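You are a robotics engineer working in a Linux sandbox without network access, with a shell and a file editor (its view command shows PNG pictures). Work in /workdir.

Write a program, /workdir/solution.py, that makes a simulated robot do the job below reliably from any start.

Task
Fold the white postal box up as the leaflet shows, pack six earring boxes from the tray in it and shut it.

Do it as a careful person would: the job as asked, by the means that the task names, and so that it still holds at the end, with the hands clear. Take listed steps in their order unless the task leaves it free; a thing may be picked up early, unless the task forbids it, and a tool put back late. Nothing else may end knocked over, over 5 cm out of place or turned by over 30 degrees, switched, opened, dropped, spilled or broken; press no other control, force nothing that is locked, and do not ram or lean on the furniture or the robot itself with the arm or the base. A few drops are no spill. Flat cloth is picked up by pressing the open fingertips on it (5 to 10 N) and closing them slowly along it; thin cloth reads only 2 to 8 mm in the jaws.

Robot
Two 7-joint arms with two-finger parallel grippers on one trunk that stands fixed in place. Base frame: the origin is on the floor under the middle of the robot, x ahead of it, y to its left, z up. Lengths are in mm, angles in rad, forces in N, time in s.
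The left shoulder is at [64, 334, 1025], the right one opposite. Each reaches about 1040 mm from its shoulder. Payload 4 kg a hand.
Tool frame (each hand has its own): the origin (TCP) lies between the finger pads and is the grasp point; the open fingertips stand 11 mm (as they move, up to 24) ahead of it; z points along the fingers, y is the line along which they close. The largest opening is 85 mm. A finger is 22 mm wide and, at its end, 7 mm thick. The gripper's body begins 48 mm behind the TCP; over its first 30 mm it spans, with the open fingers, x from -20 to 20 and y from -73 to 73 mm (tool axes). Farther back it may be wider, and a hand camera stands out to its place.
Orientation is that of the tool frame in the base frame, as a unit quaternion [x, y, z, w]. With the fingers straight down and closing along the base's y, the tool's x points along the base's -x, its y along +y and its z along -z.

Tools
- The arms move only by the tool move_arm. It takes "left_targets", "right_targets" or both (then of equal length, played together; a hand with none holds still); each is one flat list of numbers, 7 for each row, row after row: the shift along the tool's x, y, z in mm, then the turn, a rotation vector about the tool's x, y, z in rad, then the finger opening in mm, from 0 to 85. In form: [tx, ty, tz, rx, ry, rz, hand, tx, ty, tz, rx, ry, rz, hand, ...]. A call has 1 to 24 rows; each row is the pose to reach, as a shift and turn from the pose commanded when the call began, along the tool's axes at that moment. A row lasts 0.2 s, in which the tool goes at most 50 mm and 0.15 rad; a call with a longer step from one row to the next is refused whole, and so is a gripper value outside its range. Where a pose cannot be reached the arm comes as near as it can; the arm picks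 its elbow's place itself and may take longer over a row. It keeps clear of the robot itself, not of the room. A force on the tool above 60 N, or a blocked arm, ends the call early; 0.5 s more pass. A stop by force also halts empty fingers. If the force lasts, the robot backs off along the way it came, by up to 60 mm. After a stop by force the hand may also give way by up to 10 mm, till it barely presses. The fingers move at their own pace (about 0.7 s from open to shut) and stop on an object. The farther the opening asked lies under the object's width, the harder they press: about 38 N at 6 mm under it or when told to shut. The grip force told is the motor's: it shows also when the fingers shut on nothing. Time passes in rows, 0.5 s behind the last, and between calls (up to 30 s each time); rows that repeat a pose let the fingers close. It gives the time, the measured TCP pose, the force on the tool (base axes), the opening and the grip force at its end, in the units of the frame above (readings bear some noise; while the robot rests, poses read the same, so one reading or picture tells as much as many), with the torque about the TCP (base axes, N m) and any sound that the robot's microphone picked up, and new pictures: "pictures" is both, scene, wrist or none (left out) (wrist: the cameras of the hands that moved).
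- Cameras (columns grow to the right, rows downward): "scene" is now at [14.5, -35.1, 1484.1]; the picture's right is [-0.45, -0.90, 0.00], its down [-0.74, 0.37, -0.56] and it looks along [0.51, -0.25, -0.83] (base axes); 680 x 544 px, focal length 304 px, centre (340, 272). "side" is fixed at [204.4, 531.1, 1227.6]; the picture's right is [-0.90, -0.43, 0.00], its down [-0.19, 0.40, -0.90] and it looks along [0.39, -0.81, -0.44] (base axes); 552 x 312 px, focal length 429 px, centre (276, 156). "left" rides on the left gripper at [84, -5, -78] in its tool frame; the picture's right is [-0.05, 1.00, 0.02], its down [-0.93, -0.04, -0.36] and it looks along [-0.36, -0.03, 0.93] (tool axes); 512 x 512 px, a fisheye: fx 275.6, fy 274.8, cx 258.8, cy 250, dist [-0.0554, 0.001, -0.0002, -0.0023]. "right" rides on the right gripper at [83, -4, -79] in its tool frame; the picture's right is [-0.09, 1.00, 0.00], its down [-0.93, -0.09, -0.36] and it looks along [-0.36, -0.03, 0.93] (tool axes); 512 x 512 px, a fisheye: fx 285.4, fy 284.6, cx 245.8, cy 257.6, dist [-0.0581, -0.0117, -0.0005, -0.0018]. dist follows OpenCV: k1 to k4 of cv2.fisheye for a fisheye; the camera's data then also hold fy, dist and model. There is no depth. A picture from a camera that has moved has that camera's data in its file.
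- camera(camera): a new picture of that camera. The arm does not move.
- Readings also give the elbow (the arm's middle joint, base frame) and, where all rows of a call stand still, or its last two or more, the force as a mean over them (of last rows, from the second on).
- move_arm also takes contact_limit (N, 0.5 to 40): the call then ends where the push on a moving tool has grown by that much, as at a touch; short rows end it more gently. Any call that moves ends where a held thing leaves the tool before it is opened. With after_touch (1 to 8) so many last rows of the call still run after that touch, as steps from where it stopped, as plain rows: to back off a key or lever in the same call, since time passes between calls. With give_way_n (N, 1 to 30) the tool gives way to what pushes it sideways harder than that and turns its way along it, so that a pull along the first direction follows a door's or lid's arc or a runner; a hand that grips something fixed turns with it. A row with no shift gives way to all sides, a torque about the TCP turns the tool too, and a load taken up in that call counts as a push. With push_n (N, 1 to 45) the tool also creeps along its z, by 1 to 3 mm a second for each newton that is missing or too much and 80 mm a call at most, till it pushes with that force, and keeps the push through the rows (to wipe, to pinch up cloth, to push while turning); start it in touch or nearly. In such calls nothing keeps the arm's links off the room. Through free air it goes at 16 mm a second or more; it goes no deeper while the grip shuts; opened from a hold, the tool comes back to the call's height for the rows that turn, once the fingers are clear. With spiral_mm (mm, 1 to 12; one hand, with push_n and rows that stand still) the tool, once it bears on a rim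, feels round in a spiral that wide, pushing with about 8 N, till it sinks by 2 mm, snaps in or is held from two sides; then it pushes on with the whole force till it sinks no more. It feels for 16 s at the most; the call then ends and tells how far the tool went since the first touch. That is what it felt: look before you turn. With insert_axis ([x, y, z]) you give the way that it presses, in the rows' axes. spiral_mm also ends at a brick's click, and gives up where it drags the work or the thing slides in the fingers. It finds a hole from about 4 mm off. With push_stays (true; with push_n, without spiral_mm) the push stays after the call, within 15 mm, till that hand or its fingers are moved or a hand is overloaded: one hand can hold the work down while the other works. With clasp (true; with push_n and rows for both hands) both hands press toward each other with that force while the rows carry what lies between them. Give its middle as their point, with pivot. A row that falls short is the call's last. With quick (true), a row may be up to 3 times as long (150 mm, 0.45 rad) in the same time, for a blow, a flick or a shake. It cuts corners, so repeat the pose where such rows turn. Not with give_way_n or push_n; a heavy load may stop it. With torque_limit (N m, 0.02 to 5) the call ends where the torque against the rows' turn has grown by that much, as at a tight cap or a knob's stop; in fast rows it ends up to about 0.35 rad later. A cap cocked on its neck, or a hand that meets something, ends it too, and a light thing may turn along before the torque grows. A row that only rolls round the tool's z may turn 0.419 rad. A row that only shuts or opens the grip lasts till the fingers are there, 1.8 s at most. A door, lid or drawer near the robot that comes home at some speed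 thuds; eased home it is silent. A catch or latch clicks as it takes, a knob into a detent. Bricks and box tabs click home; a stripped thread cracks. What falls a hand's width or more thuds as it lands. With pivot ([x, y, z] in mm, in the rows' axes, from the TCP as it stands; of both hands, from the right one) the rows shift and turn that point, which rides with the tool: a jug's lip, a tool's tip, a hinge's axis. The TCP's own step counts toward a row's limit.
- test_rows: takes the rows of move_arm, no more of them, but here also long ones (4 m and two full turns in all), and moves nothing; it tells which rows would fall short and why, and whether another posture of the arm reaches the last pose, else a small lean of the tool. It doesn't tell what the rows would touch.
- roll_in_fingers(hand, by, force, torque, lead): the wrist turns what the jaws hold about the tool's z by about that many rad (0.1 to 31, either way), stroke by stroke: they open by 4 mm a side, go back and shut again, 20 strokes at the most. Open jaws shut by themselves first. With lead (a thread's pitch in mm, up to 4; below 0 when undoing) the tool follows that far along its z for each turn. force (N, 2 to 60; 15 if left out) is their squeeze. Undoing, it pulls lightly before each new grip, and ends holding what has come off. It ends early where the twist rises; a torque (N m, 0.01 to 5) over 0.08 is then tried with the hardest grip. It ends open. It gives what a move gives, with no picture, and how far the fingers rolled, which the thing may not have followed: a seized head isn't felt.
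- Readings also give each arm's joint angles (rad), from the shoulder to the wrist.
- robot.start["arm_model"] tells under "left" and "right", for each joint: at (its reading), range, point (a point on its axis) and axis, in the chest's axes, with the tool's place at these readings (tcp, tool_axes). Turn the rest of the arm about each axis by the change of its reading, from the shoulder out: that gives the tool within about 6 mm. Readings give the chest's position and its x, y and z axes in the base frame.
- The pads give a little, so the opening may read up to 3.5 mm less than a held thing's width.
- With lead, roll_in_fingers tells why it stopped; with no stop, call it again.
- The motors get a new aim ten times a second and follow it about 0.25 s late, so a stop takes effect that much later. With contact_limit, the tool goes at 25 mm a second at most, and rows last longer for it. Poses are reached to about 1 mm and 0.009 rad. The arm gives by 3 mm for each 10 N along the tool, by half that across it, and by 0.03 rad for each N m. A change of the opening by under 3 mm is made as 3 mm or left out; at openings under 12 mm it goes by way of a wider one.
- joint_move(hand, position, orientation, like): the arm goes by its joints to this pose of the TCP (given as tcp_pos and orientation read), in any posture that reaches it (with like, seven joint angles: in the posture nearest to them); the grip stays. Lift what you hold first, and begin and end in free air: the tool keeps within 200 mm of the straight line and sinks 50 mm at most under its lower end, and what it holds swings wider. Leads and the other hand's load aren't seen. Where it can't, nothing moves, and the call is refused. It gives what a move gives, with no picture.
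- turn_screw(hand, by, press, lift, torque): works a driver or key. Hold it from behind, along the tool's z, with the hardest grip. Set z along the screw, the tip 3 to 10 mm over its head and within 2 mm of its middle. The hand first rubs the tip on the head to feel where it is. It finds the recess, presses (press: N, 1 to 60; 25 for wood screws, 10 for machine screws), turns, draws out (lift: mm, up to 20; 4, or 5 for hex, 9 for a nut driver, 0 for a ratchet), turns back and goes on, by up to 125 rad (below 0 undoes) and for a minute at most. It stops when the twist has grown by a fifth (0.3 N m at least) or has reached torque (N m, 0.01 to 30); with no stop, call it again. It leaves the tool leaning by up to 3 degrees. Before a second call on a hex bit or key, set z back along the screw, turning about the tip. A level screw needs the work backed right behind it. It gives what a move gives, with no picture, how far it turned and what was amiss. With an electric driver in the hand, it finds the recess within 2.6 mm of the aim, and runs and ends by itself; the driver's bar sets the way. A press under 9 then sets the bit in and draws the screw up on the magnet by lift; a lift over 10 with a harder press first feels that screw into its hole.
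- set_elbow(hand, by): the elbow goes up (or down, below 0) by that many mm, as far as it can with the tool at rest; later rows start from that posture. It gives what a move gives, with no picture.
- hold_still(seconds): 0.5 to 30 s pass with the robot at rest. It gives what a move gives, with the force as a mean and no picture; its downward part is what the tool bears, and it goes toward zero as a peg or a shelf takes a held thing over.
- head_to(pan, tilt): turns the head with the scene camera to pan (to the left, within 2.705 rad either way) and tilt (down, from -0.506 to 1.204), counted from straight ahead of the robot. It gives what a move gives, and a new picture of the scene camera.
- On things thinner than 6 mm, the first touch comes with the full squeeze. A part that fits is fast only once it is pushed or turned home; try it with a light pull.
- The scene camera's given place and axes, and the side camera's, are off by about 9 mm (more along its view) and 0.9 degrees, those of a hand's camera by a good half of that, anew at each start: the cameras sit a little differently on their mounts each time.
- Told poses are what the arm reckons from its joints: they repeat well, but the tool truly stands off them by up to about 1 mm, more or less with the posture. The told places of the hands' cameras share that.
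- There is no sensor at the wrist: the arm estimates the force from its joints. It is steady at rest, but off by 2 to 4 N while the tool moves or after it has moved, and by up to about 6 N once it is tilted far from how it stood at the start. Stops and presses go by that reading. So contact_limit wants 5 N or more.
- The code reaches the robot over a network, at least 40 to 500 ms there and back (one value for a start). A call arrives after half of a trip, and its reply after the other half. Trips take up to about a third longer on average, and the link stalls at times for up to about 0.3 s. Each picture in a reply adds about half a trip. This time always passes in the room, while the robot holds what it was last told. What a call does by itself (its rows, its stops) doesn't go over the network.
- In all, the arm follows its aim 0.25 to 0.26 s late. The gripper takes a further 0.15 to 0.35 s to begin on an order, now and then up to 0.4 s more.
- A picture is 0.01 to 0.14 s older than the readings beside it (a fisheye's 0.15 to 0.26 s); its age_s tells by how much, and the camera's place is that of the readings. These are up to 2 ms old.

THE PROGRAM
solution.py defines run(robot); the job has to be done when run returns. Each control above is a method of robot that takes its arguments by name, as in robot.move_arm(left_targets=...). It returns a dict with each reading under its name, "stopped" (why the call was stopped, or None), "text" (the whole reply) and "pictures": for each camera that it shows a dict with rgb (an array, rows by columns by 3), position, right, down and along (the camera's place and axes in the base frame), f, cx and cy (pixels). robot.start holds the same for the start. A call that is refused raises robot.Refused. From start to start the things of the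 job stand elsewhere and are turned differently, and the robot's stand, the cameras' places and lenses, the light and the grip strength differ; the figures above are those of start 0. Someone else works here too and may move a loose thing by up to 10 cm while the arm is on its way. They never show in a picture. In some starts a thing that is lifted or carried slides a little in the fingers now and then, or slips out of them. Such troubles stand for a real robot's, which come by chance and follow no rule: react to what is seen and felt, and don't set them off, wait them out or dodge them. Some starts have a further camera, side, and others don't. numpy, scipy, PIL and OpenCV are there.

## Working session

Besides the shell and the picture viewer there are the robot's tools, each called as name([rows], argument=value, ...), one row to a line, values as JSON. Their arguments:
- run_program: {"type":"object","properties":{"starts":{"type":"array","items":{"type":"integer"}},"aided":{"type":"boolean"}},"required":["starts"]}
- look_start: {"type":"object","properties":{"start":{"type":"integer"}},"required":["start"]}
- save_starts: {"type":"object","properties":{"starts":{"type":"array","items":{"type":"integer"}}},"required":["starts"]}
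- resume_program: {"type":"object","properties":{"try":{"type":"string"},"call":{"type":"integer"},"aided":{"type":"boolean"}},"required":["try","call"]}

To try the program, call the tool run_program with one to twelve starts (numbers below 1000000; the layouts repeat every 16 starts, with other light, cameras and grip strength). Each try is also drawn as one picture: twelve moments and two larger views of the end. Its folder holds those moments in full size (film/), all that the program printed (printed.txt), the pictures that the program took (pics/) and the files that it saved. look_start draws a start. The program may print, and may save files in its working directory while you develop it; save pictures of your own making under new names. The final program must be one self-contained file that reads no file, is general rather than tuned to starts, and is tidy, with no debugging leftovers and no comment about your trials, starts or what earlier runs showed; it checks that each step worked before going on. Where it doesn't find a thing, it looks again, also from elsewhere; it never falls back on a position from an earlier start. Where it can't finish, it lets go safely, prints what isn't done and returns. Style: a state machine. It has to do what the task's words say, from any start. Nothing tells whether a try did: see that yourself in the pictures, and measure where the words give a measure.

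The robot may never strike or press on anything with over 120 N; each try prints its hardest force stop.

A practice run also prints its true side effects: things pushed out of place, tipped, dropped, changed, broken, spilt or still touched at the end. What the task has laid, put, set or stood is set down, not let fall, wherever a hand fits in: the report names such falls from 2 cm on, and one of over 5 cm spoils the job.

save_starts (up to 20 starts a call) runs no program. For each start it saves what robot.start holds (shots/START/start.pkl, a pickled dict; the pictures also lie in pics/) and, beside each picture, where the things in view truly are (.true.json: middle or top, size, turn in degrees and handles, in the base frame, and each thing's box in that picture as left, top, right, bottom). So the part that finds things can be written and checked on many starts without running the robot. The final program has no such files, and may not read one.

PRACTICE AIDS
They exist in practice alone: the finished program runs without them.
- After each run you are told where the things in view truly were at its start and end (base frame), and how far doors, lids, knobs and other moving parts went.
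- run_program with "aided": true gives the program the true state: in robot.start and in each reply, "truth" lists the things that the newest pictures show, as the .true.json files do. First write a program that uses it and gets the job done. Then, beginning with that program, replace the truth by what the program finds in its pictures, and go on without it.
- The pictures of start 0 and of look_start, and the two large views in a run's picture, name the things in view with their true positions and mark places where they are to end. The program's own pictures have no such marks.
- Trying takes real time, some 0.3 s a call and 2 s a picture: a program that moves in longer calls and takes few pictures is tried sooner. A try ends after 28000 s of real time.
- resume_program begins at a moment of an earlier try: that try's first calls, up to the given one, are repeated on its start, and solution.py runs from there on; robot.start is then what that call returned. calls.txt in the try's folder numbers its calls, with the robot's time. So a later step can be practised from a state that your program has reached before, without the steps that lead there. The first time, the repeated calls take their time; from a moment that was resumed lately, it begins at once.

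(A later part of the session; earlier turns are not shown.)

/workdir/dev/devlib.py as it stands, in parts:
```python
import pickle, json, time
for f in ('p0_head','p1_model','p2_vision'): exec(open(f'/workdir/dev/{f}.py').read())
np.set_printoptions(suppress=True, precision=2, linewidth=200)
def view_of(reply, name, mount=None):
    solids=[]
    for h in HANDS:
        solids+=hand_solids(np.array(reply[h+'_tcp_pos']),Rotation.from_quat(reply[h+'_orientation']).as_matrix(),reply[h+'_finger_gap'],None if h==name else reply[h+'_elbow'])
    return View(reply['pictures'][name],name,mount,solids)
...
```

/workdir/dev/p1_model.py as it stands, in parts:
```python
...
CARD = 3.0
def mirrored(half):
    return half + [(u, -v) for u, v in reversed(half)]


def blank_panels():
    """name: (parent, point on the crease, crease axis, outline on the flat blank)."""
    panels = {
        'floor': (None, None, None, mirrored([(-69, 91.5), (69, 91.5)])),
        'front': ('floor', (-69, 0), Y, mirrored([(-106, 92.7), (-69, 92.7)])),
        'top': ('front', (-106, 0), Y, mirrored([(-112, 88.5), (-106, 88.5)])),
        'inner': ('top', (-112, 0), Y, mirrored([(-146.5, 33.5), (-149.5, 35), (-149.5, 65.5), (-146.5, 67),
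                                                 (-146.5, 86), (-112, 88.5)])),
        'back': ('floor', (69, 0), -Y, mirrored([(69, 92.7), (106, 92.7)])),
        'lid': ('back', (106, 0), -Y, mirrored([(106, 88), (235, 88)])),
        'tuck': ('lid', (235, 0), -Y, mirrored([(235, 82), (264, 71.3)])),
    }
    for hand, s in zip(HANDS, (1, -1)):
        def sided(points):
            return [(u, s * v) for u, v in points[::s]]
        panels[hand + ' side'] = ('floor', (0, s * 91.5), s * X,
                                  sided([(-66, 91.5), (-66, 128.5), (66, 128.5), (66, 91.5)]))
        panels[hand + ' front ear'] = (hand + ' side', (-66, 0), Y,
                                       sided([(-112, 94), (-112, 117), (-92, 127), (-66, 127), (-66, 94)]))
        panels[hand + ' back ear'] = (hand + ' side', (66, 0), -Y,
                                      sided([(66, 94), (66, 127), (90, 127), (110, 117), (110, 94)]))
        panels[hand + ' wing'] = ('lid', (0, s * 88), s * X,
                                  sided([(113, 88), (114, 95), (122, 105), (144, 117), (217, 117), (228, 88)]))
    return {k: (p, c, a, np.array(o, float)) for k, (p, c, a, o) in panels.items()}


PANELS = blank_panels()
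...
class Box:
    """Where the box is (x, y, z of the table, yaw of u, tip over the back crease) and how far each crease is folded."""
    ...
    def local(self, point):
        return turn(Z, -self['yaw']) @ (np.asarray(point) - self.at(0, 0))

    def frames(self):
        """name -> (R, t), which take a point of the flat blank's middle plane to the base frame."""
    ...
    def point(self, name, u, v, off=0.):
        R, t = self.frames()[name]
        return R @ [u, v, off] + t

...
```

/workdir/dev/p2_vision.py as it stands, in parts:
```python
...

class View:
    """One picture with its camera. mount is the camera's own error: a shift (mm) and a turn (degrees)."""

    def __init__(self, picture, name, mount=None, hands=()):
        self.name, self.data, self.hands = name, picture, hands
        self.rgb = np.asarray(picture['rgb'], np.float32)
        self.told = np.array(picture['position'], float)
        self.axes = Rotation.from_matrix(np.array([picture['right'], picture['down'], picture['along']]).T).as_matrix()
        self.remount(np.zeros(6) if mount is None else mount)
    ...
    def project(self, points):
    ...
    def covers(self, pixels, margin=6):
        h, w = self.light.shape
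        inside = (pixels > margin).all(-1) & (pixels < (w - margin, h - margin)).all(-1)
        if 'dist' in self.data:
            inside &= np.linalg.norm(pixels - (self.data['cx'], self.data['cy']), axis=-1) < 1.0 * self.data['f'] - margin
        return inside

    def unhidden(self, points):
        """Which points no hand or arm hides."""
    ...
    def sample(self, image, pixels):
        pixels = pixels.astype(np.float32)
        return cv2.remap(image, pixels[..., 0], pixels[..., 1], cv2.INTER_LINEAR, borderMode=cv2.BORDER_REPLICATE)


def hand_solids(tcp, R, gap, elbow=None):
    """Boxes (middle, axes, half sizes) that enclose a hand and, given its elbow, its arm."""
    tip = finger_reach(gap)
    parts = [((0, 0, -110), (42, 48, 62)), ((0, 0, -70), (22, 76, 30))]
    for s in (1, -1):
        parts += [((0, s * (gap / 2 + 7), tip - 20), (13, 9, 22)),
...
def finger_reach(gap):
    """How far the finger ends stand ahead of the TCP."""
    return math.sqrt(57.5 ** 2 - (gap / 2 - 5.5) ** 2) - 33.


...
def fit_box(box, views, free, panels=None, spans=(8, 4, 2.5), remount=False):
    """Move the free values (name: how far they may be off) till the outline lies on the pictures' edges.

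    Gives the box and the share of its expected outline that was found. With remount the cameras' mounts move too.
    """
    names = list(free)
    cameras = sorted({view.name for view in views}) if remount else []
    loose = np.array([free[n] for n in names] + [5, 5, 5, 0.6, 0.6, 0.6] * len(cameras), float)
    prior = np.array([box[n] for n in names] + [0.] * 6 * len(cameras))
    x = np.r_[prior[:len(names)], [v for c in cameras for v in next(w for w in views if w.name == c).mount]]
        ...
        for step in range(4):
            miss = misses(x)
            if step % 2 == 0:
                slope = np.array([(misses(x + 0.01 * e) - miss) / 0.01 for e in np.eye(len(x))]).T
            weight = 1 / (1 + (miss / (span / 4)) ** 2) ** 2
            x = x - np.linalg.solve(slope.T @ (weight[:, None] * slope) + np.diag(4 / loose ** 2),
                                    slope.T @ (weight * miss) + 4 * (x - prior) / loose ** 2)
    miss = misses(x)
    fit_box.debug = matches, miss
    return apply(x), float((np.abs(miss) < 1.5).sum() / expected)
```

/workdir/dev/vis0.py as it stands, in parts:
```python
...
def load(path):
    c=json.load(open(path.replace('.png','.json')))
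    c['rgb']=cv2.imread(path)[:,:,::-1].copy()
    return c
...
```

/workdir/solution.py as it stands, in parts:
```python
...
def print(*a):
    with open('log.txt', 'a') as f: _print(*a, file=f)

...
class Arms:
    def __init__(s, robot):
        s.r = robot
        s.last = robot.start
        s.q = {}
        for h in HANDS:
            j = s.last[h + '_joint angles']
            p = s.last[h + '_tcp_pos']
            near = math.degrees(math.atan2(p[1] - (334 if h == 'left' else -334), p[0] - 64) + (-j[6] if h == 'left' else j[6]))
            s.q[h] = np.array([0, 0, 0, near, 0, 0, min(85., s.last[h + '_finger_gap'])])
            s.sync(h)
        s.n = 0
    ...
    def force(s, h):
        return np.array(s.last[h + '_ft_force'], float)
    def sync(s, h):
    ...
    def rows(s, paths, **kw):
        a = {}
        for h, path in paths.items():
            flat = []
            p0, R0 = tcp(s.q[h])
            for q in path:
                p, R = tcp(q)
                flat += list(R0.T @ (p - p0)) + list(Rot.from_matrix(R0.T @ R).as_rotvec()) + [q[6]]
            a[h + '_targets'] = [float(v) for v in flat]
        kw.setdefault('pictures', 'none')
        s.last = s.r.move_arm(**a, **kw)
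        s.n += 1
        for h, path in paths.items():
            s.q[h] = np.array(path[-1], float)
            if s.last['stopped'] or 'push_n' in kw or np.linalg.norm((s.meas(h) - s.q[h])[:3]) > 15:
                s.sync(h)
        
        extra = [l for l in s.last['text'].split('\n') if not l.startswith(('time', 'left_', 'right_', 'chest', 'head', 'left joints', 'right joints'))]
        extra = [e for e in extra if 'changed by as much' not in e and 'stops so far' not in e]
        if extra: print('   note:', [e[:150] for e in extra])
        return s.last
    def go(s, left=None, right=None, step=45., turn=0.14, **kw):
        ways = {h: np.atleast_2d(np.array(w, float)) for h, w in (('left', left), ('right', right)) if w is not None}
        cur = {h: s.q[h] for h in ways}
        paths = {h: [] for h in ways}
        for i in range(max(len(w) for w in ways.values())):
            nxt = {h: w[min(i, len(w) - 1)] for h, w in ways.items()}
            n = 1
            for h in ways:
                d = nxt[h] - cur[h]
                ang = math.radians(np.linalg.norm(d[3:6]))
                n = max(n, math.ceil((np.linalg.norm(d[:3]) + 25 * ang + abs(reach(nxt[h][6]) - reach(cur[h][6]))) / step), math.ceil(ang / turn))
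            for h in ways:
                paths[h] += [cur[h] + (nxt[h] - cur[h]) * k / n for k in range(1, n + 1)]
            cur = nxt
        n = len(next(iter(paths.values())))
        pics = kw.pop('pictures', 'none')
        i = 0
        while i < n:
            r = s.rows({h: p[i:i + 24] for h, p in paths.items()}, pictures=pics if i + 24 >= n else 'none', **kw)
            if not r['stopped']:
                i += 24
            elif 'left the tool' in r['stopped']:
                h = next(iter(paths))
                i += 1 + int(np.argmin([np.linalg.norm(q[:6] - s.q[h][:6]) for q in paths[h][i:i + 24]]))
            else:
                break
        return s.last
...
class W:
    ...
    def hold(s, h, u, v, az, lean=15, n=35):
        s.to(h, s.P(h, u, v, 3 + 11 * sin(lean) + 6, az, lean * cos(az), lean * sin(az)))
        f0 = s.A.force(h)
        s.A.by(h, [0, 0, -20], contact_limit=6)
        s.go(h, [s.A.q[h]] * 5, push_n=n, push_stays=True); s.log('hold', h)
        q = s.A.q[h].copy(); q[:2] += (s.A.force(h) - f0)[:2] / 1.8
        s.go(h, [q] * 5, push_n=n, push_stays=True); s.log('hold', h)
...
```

```bash
cd /workdir/dev && cat > p0_head.py <<'EOF'
"""Fold a postal box from its flat blank, pack six earring boxes in it and shut it.

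Lengths are in mm, angles in degrees and forces in N.
"""
import math

import cv2
import numpy as np
from scipy import ndimage
from scipy.spatial.transform import Rotation

HANDS = ('left', 'right')
OTHER = {'left': 'right', 'right': 'left'}
SIGN = {'left': 1, 'right': -1}
X, Y, Z = np.eye(3)


class Trouble(Exception):
    """A step has not worked."""


def sin(angle):
    return math.sin(math.radians(angle))


def cos(angle):
    return math.cos(math.radians(angle))


def toward(angle):
    return np.array([cos(angle), sin(angle)])


def bearing(v):
    return math.degrees(math.atan2(v[1], v[0]))


def wrap(angle, half=180.):
    return (angle + half) % (2 * half) - half


def unit(v):
    return np.asarray(v, float) / np.linalg.norm(v)


def turn(axis, angle):
    return Rotation.from_rotvec(np.radians(angle) * np.asarray(axis, float)).as_matrix()


EOF
python3 - <<'EOF'
t=open('p1_model.py').read()
t=t.replace("""mirrored([(-146.5, 33.5), (-149.5, 35), (-149.5, 65.5), (-146.5, 67),
                                                 (-146.5, 86), (-112, 88.5)])""","""mirrored([(-148.2, 33.5), (-150, 35), (-150, 65.5), (-148.2, 67),
                                                 (-148.2, 86), (-112, 88.5)])""")
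t=t.replace("[(-112, 94), (-112, 117), (-92, 127), (-66, 127), (-66, 94)]","[(-113, 94.8), (-113, 117), (-92, 127), (-66, 127), (-66, 94.8)]")
t=t.replace("[(66, 94), (66, 127), (90, 127), (110, 117), (110, 94)]","[(66, 94.8), (66, 127), (90, 127), (110, 117), (110, 94.8)]")
t=t.replace("(144, 117), (217, 117)","(144, 116.7), (217, 116.7)")
open('p1_model.py','w').write(t)
t=open('p2_vision.py').read()
t=t.replace('''class View:''','''CELL = 4.
GRID = np.stack(np.meshgrid(np.arange(-100, 1100, CELL), np.arange(-760, 760, CELL), indexing='ij'), -1)


def cells(points):
    return (np.asarray(points)[..., :2] - GRID[0, 0]) / CELL


class View:''',1)
t=t.replace('''borderMode=cv2.BORDER_REPLICATE)
''','''borderMode=cv2.BORDER_REPLICATE)

    def from_above(self, z, grid=GRID):
        """The colours of the level z at the grid's points, and which of these the camera sees."""
        points = np.dstack([grid, np.full(grid.shape[:2], z)])
        pixels = self.project(points)
        return self.sample(self.rgb, pixels), self.covers(pixels) & self.unhidden(points)
''',1)
open('p2_vision.py','w').write(t)
EOF
cat > p3_search.py <<'EOF'
def silhouette(box, eye):
    """The cells of the table that the box hides from the eye."""
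    mask = np.zeros(GRID.shape[:2], np.uint8)
    for name, (R, t) in box.frames().items():
        corners = PANELS[name][3] @ R[:, :2].T + t
        cast = eye + (corners - eye) * ((eye[2] - box['z']) / (eye[2] - corners[:, 2:]))
        cv2.fillPoly(mask, [np.round(16 * cells(cast)[:, ::-1]).astype(np.int32)], 1, shift=4)
    return mask > 0


def slopes(image, blur):
    return np.dstack(np.gradient(cv2.GaussianBlur(image.astype(np.float32), (0, 0), blur)))


def search_box(box, view, yaws):
    """Look all over the table for the box's outline at these turns; gives the box there and how well it matches."""
    rgb, seen = view.from_above(box['z'])
    edges = slopes(np.log(rgb.min(2) + 10), 1.2) * seen[..., None]
    edges /= np.linalg.norm(edges, axis=2, keepdims=True) + 0.04
    best, found = -1., box
    for yaw in yaws:
        shape = slopes(silhouette(box.changed({'yaw': yaw}), view.eye), 1.)
        left, top, width, height = cv2.boundingRect(shape.any(2).astype(np.uint8))
        match = cv2.matchTemplate(edges, shape[top:top + height, left:left + width], cv2.TM_CCORR)
        _, score, _, (column, row) = cv2.minMaxLoc(match / np.linalg.norm(shape, axis=2).sum())
        if score > best:
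            best = score
            found = box.changed({'x': box['x'] + CELL * (row - top), 'y': box['y'] + CELL * (column - left), 'yaw': yaw})
    return found, best


EOF
cat > p4_arms.py <<'EOF'
# ---------------------------------------------------------------- the arms
# A hand's pose is [x, y, z, azimuth, lean x, lean y, gap]: the point midway between the finger ends, the way
# that the hand's camera stands out, how far the hand leans toward x and y, and the opening.

WRIST_RANGE = 175.


def attitude(azimuth, lean_x, lean_y):
    return turn([-lean_y, lean_x, 0], 1.) @ turn(Z, azimuth) @ np.diag([1., -1., -1.])


def tool_frame(pose):
    R = attitude(*pose[3:6])
    return pose[:3] - R[:, 2] * finger_reach(pose[6]), R


def changed(pose, **values):
    pose = np.array(pose, float)
    for name, value in values.items():
        pose[{'z': 2, 'azimuth': 3, 'lean': slice(4, 6), 'gap': 6}[name]] = value
    return pose


class Arms:
    def __init__(self, robot):
        self.robot, self.reply, self.clicks = robot, robot.start, 0
        self.shoulder, self.aim = {}, {}
        for hand in HANDS:
            joint = np.array(robot.start['arm_model'][hand]['point'][1]) @ np.array(self.reply['chest axes'])
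            self.shoulder[hand] = joint + self.reply['chest position']
            roll = SIGN[hand] * math.degrees(self.reply[hand + '_joint angles'][6])
            azimuth = self.outward(hand, self.reply[hand + '_tcp_pos']) - roll
            self.aim[hand] = changed(np.zeros(7), azimuth=azimuth, gap=np.clip(self.gap(hand), 0, 85))
            self.aim[hand] = self.measured(hand)

    def outward(self, hand, point):
        """The azimuth in the middle of the wrist's range."""
        return bearing(np.asarray(point)[:2] - self.shoulder[hand][:2])

    def azimuth(self, hand, point, wanted):
        middle = self.outward(hand, point)
        return middle + wrap(wanted - middle)

    def gap(self, hand):
        return self.reply[hand + '_finger_gap']

    def force(self, hand):
        return np.array(self.reply[hand + '_ft_force'], float)

    def tool(self, hand):
        return np.array(self.reply[hand + '_tcp_pos']), Rotation.from_quat(self.reply[hand + '_orientation']).as_matrix()

    def measured(self, hand):
        (tcp, R), (azimuth, gap) = self.tool(hand), self.aim[hand][[3, 6]]
        lean = math.degrees(math.atan2(np.hypot(*R[:2, 2]), -R[2, 2])) * toward(bearing(-R[:, 2]))
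        azimuth += wrap(bearing(turn([lean[1], -lean[0], 0], 1.) @ R[:, 0]) - azimuth)
        return np.r_[tcp + R[:, 2] * finger_reach(gap), azimuth, lean, gap]

    def give(self, hand):
        """How far the hand is held off its aim; the arm is springy, so this shows even a light push."""
        return (self.measured(hand) - self.aim[hand])[:3]

    def take(self, reply):
        self.reply = {**self.reply, **reply}
        self.clicks += sum(line.count('click') for line in reply['text'].split('\n') if line.startswith('heard'))

    def wait(self, seconds):
        self.take(self.robot.hold_still(seconds=seconds))

    def play(self, rows, **options):
        """One call of move_arm through these poses; tells why it stopped, if it did."""
        for hand, poses in rows.items():
            origin, axes = tool_frame(self.aim[hand])
            options[hand + '_targets'] = [
                float(value) for pose, (tcp, R) in zip(poses, map(tool_frame, poses))
                for value in (*(tcp - origin) @ axes, *Rotation.from_matrix(axes.T @ R).as_rotvec(), pose[6])]
        self.take(self.robot.move_arm(pictures='none', **options))
        for hand, poses in rows.items():
            self.aim[hand] = poses[-1]
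            if self.reply['stopped'] or 'push_n' in options or np.linalg.norm(self.give(hand)) > 15:
                self.aim[hand] = self.measured(hand)
        return self.reply['stopped']

    def together(self, ways, step=45., swing=8., **options):
        """Move the hands through their poses, by step mm and swing degrees a row at most."""
        ways = {hand: np.vstack([self.aim[hand], way]) for hand, way in ways.items()}
        legs = {hand: np.diff(way, axis=0) for hand, way in ways.items()}
        counts = 1
        for leg in legs.values():
            turned = np.linalg.norm(leg[:, 3:6], axis=1)
            shifted = np.linalg.norm(leg[:, :3], axis=1) + 0.45 * turned + 0.2 * np.abs(leg[:, 6])
            counts = np.maximum(counts, np.ceil(np.maximum(shifted / step, turned / swing)).astype(int))
        rows = {hand: [way[i] + legs[hand][i] * (k + 1) / n for i, n in enumerate(counts) for k in range(n)]
                for hand, way in ways.items()}
        done = 0
        while done < counts.sum():
            part = {hand: poses[done:done + 24] for hand, poses in rows.items()}
            stopped = self.play(part, **options)
            if not stopped:
                done += 24
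            elif 'left the tool' in stopped:  # also told when card that a finger pushes slides off it
                behind = sum(np.linalg.norm(np.array(part[hand])[:, :6] - self.aim[hand][:6], axis=1) for hand in part)
                done += 1 + int(np.argmin(behind))
            elif 'contact_limit' in options:
                return True
            else:
                raise Trouble(stopped)
        return False

    def move(self, hand, way, **options):
        return self.together({hand: way}, **options)

    def shift(self, hand, by, **options):
        return self.move(hand, self.aim[hand] + np.r_[by, 0, 0, 0, 0], **options)

    def grip(self, hand, gap):
        self.move(hand, [changed(self.aim[hand], gap=gap)] * 4)

    def glide(self, ways):
        """A move in free air, after which the hands are where they are aimed."""
        self.together(ways)
        for hand, way in ways.items():
            self.aim[hand] = self.measured(hand)
            if np.linalg.norm(self.aim[hand][:6] - np.atleast_2d(way)[-1, :6]) > 20:
                raise Trouble(f'the {hand} hand does not get to its place')

    def rise(self, hand, z):
        if self.aim[hand][2] < z - 5:
            self.glide({hand: changed(self.aim[hand], z=z)})

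    def over(self, hand, pose, z):
        """Go up to the height z, then across to above the pose."""
        here = self.aim[hand]
        self.glide({hand: [changed(here, z=max(z, here[2])), changed(pose, z=max(z, pose[2]))]})

    def settle(self, hand, pose, **options):
        """Go exactly to a pose that should be free."""
        self.move(hand, pose, **options)
        miss = np.linalg.norm(self.measured(hand)[:3] - pose[:3])
        if miss > 4:
            raise Trouble(f'something is in the way of the {hand} hand')
        if miss > 0.7:
            self.aim[hand] = self.measured(hand)
            self.move(hand, pose)

    def touch_down(self, hand, lowest):
        """Lower the hand till it meets something, and give the height of that."""
        while self.move(hand, changed(self.aim[hand], z=lowest), contact_limit=6):
            self.shift(hand, -3 * Z)
            if self.give(hand)[2] > 1.5:
                return self.measured(hand)[2]
        raise Trouble('the hand meets nothing where the box was seen')


EOF
cat > p5_job.py <<'EOF'
# ---------------------------------------------------------------- the job

PLACE = {'x': 20, 'y': 20, 'yaw': 5}
MIDDLE = 57.


class Job:
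    def __init__(self, robot):
        self.robot, self.arms = robot, Arms(robot)
        self.box, self.mounts = None, {}

    def view(self, camera):
        arms = self.arms
        arms.take(self.robot.camera(camera=camera))
        solids = [solid for hand in HANDS for solid in
                  hand_solids(*arms.tool(hand), arms.gap(hand), None if hand == camera else arms.reply[hand + '_elbow'])]
        return View(arms.reply['pictures'][camera], camera, self.mounts.get(camera), solids)

    def pose(self, hand, point, azimuth, lean=(0, 0), gap=0., box=None):
        """A hand's pose from its values in the box's axes."""
        box = box or self.box
        at = box.at(*point)
        return np.r_[at, self.arms.azimuth(hand, at, azimuth + box['yaw']), turn(Z, box['yaw'])[:2, :2] @ lean, gap]

    def aside(self, hand):
        return np.r_[self.arms.shoulder[hand] + (350, 50 * SIGN[hand], 0), 90 * SIGN[hand], 0, 0, 85]

    def find_blank(self):
        arms = self.arms
        arms.glide({hand: self.aside(hand) for hand in HANDS})
        for pan, tilt in ((0, 0.98), (-0.5, 0.9), (0.5, 0.9)):
            self.robot.head_to(pan=pan, tilt=tilt)
            view = self.view('scene')
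            guesses = [Box(x=500, z=arms.shoulder['left'][2] - drop) for drop in (240, 280, 320)]
            box, score = max((search_box(guess, view, range(0, 360, 4)) for guess in guesses), key=lambda found: found[1])
            self.box, share = fit_box(box, [view], {**PLACE, 'z': 30}, spans=(5, 3, 2))
            self.note('found', score=score, share=share)
            if share > 0.6:
                return 'calibrate'
        raise Trouble('the blank is not in sight')

    def calibrate(self):
        arms, views = self.arms, []
        middle = self.box.at(MIDDLE, 0)
        for hand in HANDS:
            for azimuth, height in ((-150, 150), (-30, 210), (90, 150)):
                azimuth = arms.azimuth(hand, middle, SIGN[hand] * azimuth)
                arms.glide({hand: [np.r_[middle[:2] - 40 * toward(azimuth), middle[2] + height, azimuth, 0, 0, 85]] * 2})
                views.append(self.view(hand))
            arms.glide({hand: np.r_[middle + 50 * Z, azimuth, 0, 0, 0]})
            z = arms.touch_down(hand, middle[2] - 50) - CARD
            self.note('touch', hand, z=z)
            arms.over(hand, self.aside(hand), z + 150)
        box, share = fit_box(self.box.changed({'z': z}), views, PLACE, spans=(24, 12, 6, 3, 2.5), remount=True)
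        self.box = box
        scene = self.view('scene')
        fit_box(self.box, [scene], {}, spans=(10, 5, 2.5), remount=True)
        self.mounts = {view.name: view.mount for view in views + [scene]}
        self.note('calibrated', share=share)
        return 'done'

    def note(self, *a, **k):
        pass

    def run(self, state='find_blank'):
        while state != 'done':
            state = getattr(self, state)()


def run(robot):
    Job(robot).run()
EOF
cat > d_wrap.py <<'EOF'


# ================= development wrapper
import pickle, time as _time, traceback
np.set_printoptions(suppress=True, precision=1, linewidth=250)
SHORT = {'front wall': 'front', 'wall top': 'top', 'inner wall': 'inner', 'back wall': 'back', 'lid flap': 'tuck', 'left lid wing': 'left wing', 'right lid wing': 'right wing'}
ABBR = lambda k: k if ' ' not in k else ''.join(w[0] for w in k.split())
def log(*a):
    with open('log.txt', 'a') as f: print(*a, file=f)
def fmt(v):
    if isinstance(v, (float, np.floating)): return f'{v:.2f}' if abs(v) < 2 else f'{v:.1f}'
    if isinstance(v, dict): return '{' + ' '.join(f'{ABBR(k)}={fmt(x)}' for k, x in v.items()) + '}'
    return str(v)
class Counting:
    def __init__(s, robot): s.r, s.n = robot, FIRST_CALL
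    def __getattr__(s, name):
        f = getattr(s.r, name)
        if name in ('start', 'Refused'): return f
        def call(**k):
            s.n += 1
            r = f(**k)
            extra = [l[:170] for l in r['text'].split('\n') if not l.startswith(('time', 'left_', 'right_', 'chest', 'head', 'picture', 'Picture')) and 'changed by as much' not in l and 'stops so far' not in l and name != 'camera']
            if extra: log(f'  #{s.n} note:', extra)
            return r
        return call
def true_box(reply):
    T = {}
    for t in reply.get('truth', []):
        if t['name'] == 'white postal box': T.update(x=t['centre'][0], y=t['centre'][1], z=t['foot_top_z'][0], yaw=t['yaw'] + 90, tip=t['tilt'])
        elif 'now' in t and t['name'].startswith('white'): T[SHORT.get(t['name'][17:], t['name'][17:])] = t['now']
    return T
class DevJob(Job):
    def __init__(s, robot):
        super().__init__(Counting(robot))
        s.seen = {}
    def view(s, camera):
        v = super().view(camera)
        if KEEP:
            pic = dict(v.data); pic['rgb'] = cv2.imencode('.png', np.asarray(pic['rgb']))[1]
            with open('views.pkl', 'ab') as f:
                pickle.dump(dict(n=s.robot.n, name=camera, pic=pic, hands=v.hands, mount=v.mount, box=s.box and s.box.values, truth=s.arms.reply.get('truth'), state=getattr(s, 'state', '')), f)
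        return v
    def note(s, tag, *hands, **k):
        A = s.arms
        t = f'#{s.robot.n} t={A.reply["time"]:.0f} {tag} ' + ' '.join(f'{a}={fmt(b)}' for a, b in k.items())
        for h in hands:
            t += f' | {h[0]} {s.box.local(A.measured(h)[:3])} e={A.give(h)} f={A.force(h)} g={A.gap(h)}'
        T = true_box(A.reply)
        if 'x' in T and s.box and not hands:
            c = s.box.point('floor', 0, 0)
            t += f' ERR {c[0] - T["x"]:.1f},{c[1] - T["y"]:.1f},{wrap(s.box["yaw"] - T["yaw"]):.1f}'
        new = {a: b for a, b in T.items() if abs(b - s.seen.get(a, 0)) > 0.9}
        s.seen.update(new)
        log(t + (' || ' + fmt(new) if new else ''))
        if tag == 'STATE':
            with open('states.txt', 'a') as f:
                print(s.robot.n, k['name'], pickle.dumps({a: (b.values if isinstance(b, Box) else b) for a, b in vars(s).items() if a not in ('robot', 'arms', 'seen', 'table')} | {'aim': A.aim, 'table': getattr(s, 'table', None) and s.table.dump()}).hex(), file=f)
            if k['name'] == STOP: raise SystemExit
def run(robot):
    job = DevJob(robot)
    try:
        if RESUME:
            d = pickle.loads(bytes.fromhex(RESUME[1]))
            job.arms.aim = d.pop('aim'); job.box = Box(**d.pop('box'))
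            t = d.pop('table')
            if t: job.table = load_table(t)
            vars(job).update(d)
            job.run(RESUME[0])
        else:
            job.run()
    except SystemExit:
        pass
    except Exception:
        log(traceback.format_exc())
EOF
cat > build.py <<'EOF'
#!/usr/bin/env python3
"""build.py [--stop STATE] [--resume RUN STATE [k]] [--final] [--nokeep]"""
import sys, re, os
os.chdir('/workdir/dev')
a=sys.argv[1:]
src=''.join(open(f).read() for f in sorted(os.listdir('.')) if re.match(r'p\d_.*\.py$',f))
if '--final' in a:
    src=re.sub(r"    def note\(self.*\n        pass\n\n","",src)
    src=re.sub(r"(?m)^ *self\.note\(.*\n","",src)
    src=re.sub(r"(?m)^.*# dev$\n","",src)
else:
    stop=a[a.index('--stop')+1] if '--stop' in a else None
    res,first=None,0
    if '--resume' in a:
        i=a.index('--resume'); run,state=a[i+1],a[i+2]
        k=int(a[i+3]) if len(a)>i+3 and a[i+3].isdigit() else 0
        l=[l.split() for l in open(f'../runs/{run}/states.txt') if l.split()[1]==state][k]
        res,first=(state,l[2]),int(l[0]); print('resume at call',first)
    src+=f'\nSTOP={stop!r}\nRESUME={res!r}\nFIRST_CALL={first}\nKEEP={"--nokeep" not in a}\n'+open('d_wrap.py').read()
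open('../solution.py','w').write(src)
compile(src,'solution.py','exec')
EOF
chmod +x build.py; sed -i 's/fit_box.debug = matches, miss/fit_box.debug = matches, miss  # dev/' p2_vision.py; ./build.py
sed -i "s/('p0_head','p1_model','p2_vision')/('p0_head','p1_model','p2_vision','p3_search')/" devlib.py
cat > t4.py <<'EOF'
exec(open('devlib.py').read())
for i in range(0,16,3):
    s=pickle.load(open(f'../shots/{i}/start.pkl','rb'))
    T=[t for t in json.load(open(f'../shots/{i}/pics/000_scene.true.json')) if t['name']=='white postal box'][0]
    v=view_of(s,'scene'); t0=time.time()
    R=[search_box(Box(x=500,z=1025-d),v,range(0,360,4)) for d in (240,280,320)]
    b,sc=max(R,key=lambda r:r[1]); b2,sh=fit_box(b,[v],dict(x=20,y=20,yaw=5,z=30),spans=(5,3,2))
    print(i,T['centre'],T['yaw']+90,[round(r[1],2) for r in R],[round(b2[k]) for k in('x','y','z','yaw')],round(sh,2),round(time.time()-t0,1))
EOF
python3 t4.py
```

```text
Traceback (most recent call last):
  File "/workdir/dev/t4.py", line 4, in <module>
    T=[t for t in json.load(open(f'../shots/{i}/pics/000_scene.true.json')) if t['name']=='white postal box'][0]
                                                                               ~^^^^^^^^
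TypeError: string indices must be integers, not 'str'
```

```bash
cd /workdir && ls dev runs | head -100 && cat dev/build.py && cat dev/p0_head.py dev/p1_model.py
```

```text
dev:
build.py
d_wrap.py
devlib.py
e1.py
e2.py
e3.py
e4.py
e5.py
e6.py
e7.py
last.sh
lib0.py
lib1.py
lib2.py
mont.py
p0_head.py
p1_model.py
p2_vision.py
p3_search.py
p4_arms.py
p5_job.py
t1.py
t2.py
t3.py
t4.py
vis0.py

runs:
002_start1
003_start1
004_start1
005_start1
006_start1
007_start1
008_start1
009_start1
010_start0
010_start3
010_start4
010_start7
011_start1
012_start1
013_start1
014_start1
015_start1
016_start1
017_start1
018_start1
019_start1
020_start1
021_start1
022_start1
023_start1
024_start1
025_start1
026_start1
027_start1
028_start1
029_start1
030_start1
031_start1
032_start1
033_start1
034_start1
035_start1
036_start1
037_start1
038_start1
039_start1
040_start1
#!/usr/bin/env python3
"""build.py [--stop STATE] [--resume RUN STATE [k]] [--final] [--nokeep]"""
import sys, re, os
os.chdir('/workdir/dev')
a=sys.argv[1:]
src=''.join(open(f).read() for f in sorted(os.listdir('.')) if re.match(r'p\d_.*\.py$',f))
if '--final' in a:
    src=re.sub(r"    def note\(self.*\n        pass\n\n","",src)
    src=re.sub(r"(?m)^ *self\.note\(.*\n","",src)
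    src=re.sub(r"(?m)^.*# dev$\n","",src)
else:
    stop=a[a.index('--stop')+1] if '--stop' in a else None
    res,first=None,0
    if '--resume' in a:
        i=a.index('--resume'); run,state=a[i+1],a[i+2]
        k=int(a[i+3]) if len(a)>i+3 and a[i+3].isdigit() else 0
        l=[l.split() for l in open(f'../runs/{run}/states.txt') if l.split()[1]==state][k]
        res,first=(state,l[2]),int(l[0]); print('resume at call',first)
    src+=f'\nSTOP={stop!r}\nRESUME={res!r}\nFIRST_CALL={first}\nKEEP={"--nokeep" not in a}\n'+open('d_wrap.py').read()
open('../solution.py','w').write(src)
compile(src,'solution.py','exec')
"""Fold a postal box from its flat blank, pack six earring boxes in it and shut it.

Lengths are in mm, angles in degrees and forces in N.
"""
import math

import cv2
import numpy as np
from scipy import ndimage
from scipy.spatial.transform import Rotation

HANDS = ('left', 'right')
OTHER = {'left': 'right', 'right': 'left'}
SIGN = {'left': 1, 'right': -1}
X, Y, Z = np.eye(3)


class Trouble(Exception):
    """A step has not worked."""


def sin(angle):
    return math.sin(math.radians(angle))


def cos(angle):
    return math.cos(math.radians(angle))


def toward(angle):
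    return np.array([cos(angle), sin(angle)])


def bearing(v):
    return math.degrees(math.atan2(v[1], v[0]))


def wrap(angle, half=180.):
    return (angle + half) % (2 * half) - half


def unit(v):
    return np.asarray(v, float) / np.linalg.norm(v)


def turn(axis, angle):
    return Rotation.from_rotvec(np.radians(angle) * np.asarray(axis, float)).as_matrix()


# ---------------------------------------------------------------- the box
# Box axes: u from the floor's middle toward the lid, v to the left, w up from the table.

CARD = 3.0


def mirrored(half):
    return half + [(u, -v) for u, v in reversed(half)]


def blank_panels():
    """name: (parent, point on the crease, crease axis, outline on the flat blank)."""
    panels = {
        'floor': (None, None, None, mirrored([(-69, 91.5), (69, 91.5)])),
        'front': ('floor', (-69, 0), Y, mirrored([(-106, 92.7), (-69, 92.7)])),
        'top': ('front', (-106, 0), Y, mirrored([(-112, 88.5), (-106, 88.5)])),
        'inner': ('top', (-112, 0), Y, mirrored([(-148.2, 33.5), (-150, 35), (-150, 65.5), (-148.2, 67),
                                                 (-148.2, 86), (-112, 88.5)])),
        'back': ('floor', (69, 0), -Y, mirrored([(69, 92.7), (106, 92.7)])),
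        'lid': ('back', (106, 0), -Y, mirrored([(106, 88), (235, 88)])),
        'tuck': ('lid', (235, 0), -Y, mirrored([(235, 82), (264, 71.3)])),
    }
    for hand, s in zip(HANDS, (1, -1)):
        def sided(points):
            return [(u, s * v) for u, v in points[::s]]
        panels[hand + ' side'] = ('floor', (0, s * 91.5), s * X,
                                  sided([(-66, 91.5), (-66, 128.5), (66, 128.5), (66, 91.5)]))
        panels[hand + ' front ear'] = (hand + ' side', (-66, 0), Y,
                                       sided([(-113, 94.8), (-113, 117), (-92, 127), (-66, 127), (-66, 94.8)]))
        panels[hand + ' back ear'] = (hand + ' side', (66, 0), -Y,
                                      sided([(66, 94.8), (66, 127), (90, 127), (110, 117), (110, 94.8)]))
        panels[hand + ' wing'] = ('lid', (0, s * 88), s * X,
                                  sided([(113, 88), (114, 95), (122, 105), (144, 116.7), (217, 116.7), (228, 88)]))
    return {k: (p, c, a, np.array(o, float)) for k, (p, c, a, o) in panels.items()}


PANELS = blank_panels()
SLOTS = [np.array([(-65.3, s * 32), (-65.3, s * 68.5), (-61.2, s * 68.5), (-61.2, s * 32)][::-s], float) for s in (1, -1)]


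def within(outline, points):
    """Which of the 2-D points lie inside the outline."""
    a, b = outline, np.roll(outline, -1, 0)
    x, y = points[..., 0, None], points[..., 1, None]
    cross = (a[:, 1] > y) != (b[:, 1] > y)
    at = a[:, 0] + (y - a[:, 1]) * (b[:, 0] - a[:, 0]) / np.where(a[:, 1] == b[:, 1], 1, b[:, 1] - a[:, 1])
    return (cross & (x < at)).sum(-1) % 2 == 1


def outline_samples(spacing=4.):
    """Points along each panel's cut edges and creases: name -> (points, outward normals, is a cut edge)."""
    samples = {}
    for name, (_, _, _, outline) in PANELS.items():
        points, normals = [], []
        for ring in [outline] + (SLOTS if name == 'floor' else []):
            for a, b in zip(ring, np.roll(ring, -1, 0)):
                length = np.linalg.norm(b - a)
                if length > 6:
                    along = (b - a) / length
                    for t in np.linspace(3, length - 3, max(1, round((length - 6) / spacing) + 1)):
                        points.append(a + t * along)
                        normals.append([-along[1], along[0]])
        points, normals = np.array(points), np.array(normals)
        joined = np.zeros(len(points), bool)
        for other, (_, _, _, ring) in PANELS.items():
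            if other != name:
                joined |= within(ring, points + 0.5 * normals)
        samples[name] = points, normals, ~joined
    return samples


SAMPLES = outline_samples()


class Box:
    """Where the box is (x, y, z of the table, yaw of u, tip over the back crease) and how far each crease is folded."""

    def __init__(self, **values):
        self.values = dict.fromkeys(['x', 'y', 'z', 'yaw', 'tip'] + list(PANELS)[1:], 0.)
        self.values.update(values)

    def __getitem__(self, name):
        return self.values[name]

    def changed(self, changes):
        return Box(**{**self.values, **changes})

    def at(self, u, v, w=0.):
        return np.array([self['x'], self['y'], self['z']]) + turn(Z, self['yaw']) @ [u, v, w]

    def local(self, point):
        return turn(Z, -self['yaw']) @ (np.asarray(point) - self.at(0, 0))

    def frames(self):
        """name -> (R, t), which take a point of the flat blank's middle plane to the base frame."""
        frames = {}
        for name, (parent, crease, axis, _) in PANELS.items():
            if parent is None:
                (R, t), crease, axis, angle = (turn(Z, self['yaw']), self.at(0, 0, CARD / 2)), (69, 0), Y, self['tip']
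            else:
                (R, t), angle = frames[parent], self[name]
            fold, pivot = turn(axis, angle), np.array([*crease, 0.])
            frames[name] = R @ fold, t + R @ (pivot - fold @ pivot)
        return frames

    def point(self, name, u, v, off=0.):
        R, t = self.frames()[name]
        return R @ [u, v, off] + t

    def hits(self, eye, points, skip=None):
        """For each point, the share of the way from the eye to it at which the ray first meets card."""
        first = np.full(len(points), np.inf)
        for name, (R, t) in self.frames().items():
            if name == skip:
                continue
            e, p = (eye - t) @ R, (points - t) @ R
            for face in (-CARD / 2, CARD / 2):
                share = (face - e[2]) / np.where(p[:, 2] == e[2], 1e-9, p[:, 2] - e[2])
                met = (share > 0) & within(PANELS[name][3], e[:2] + share[:, None] * (p[:, :2] - e[:2]))
                first = np.where(met, np.minimum(first, share), first)
        return first
```

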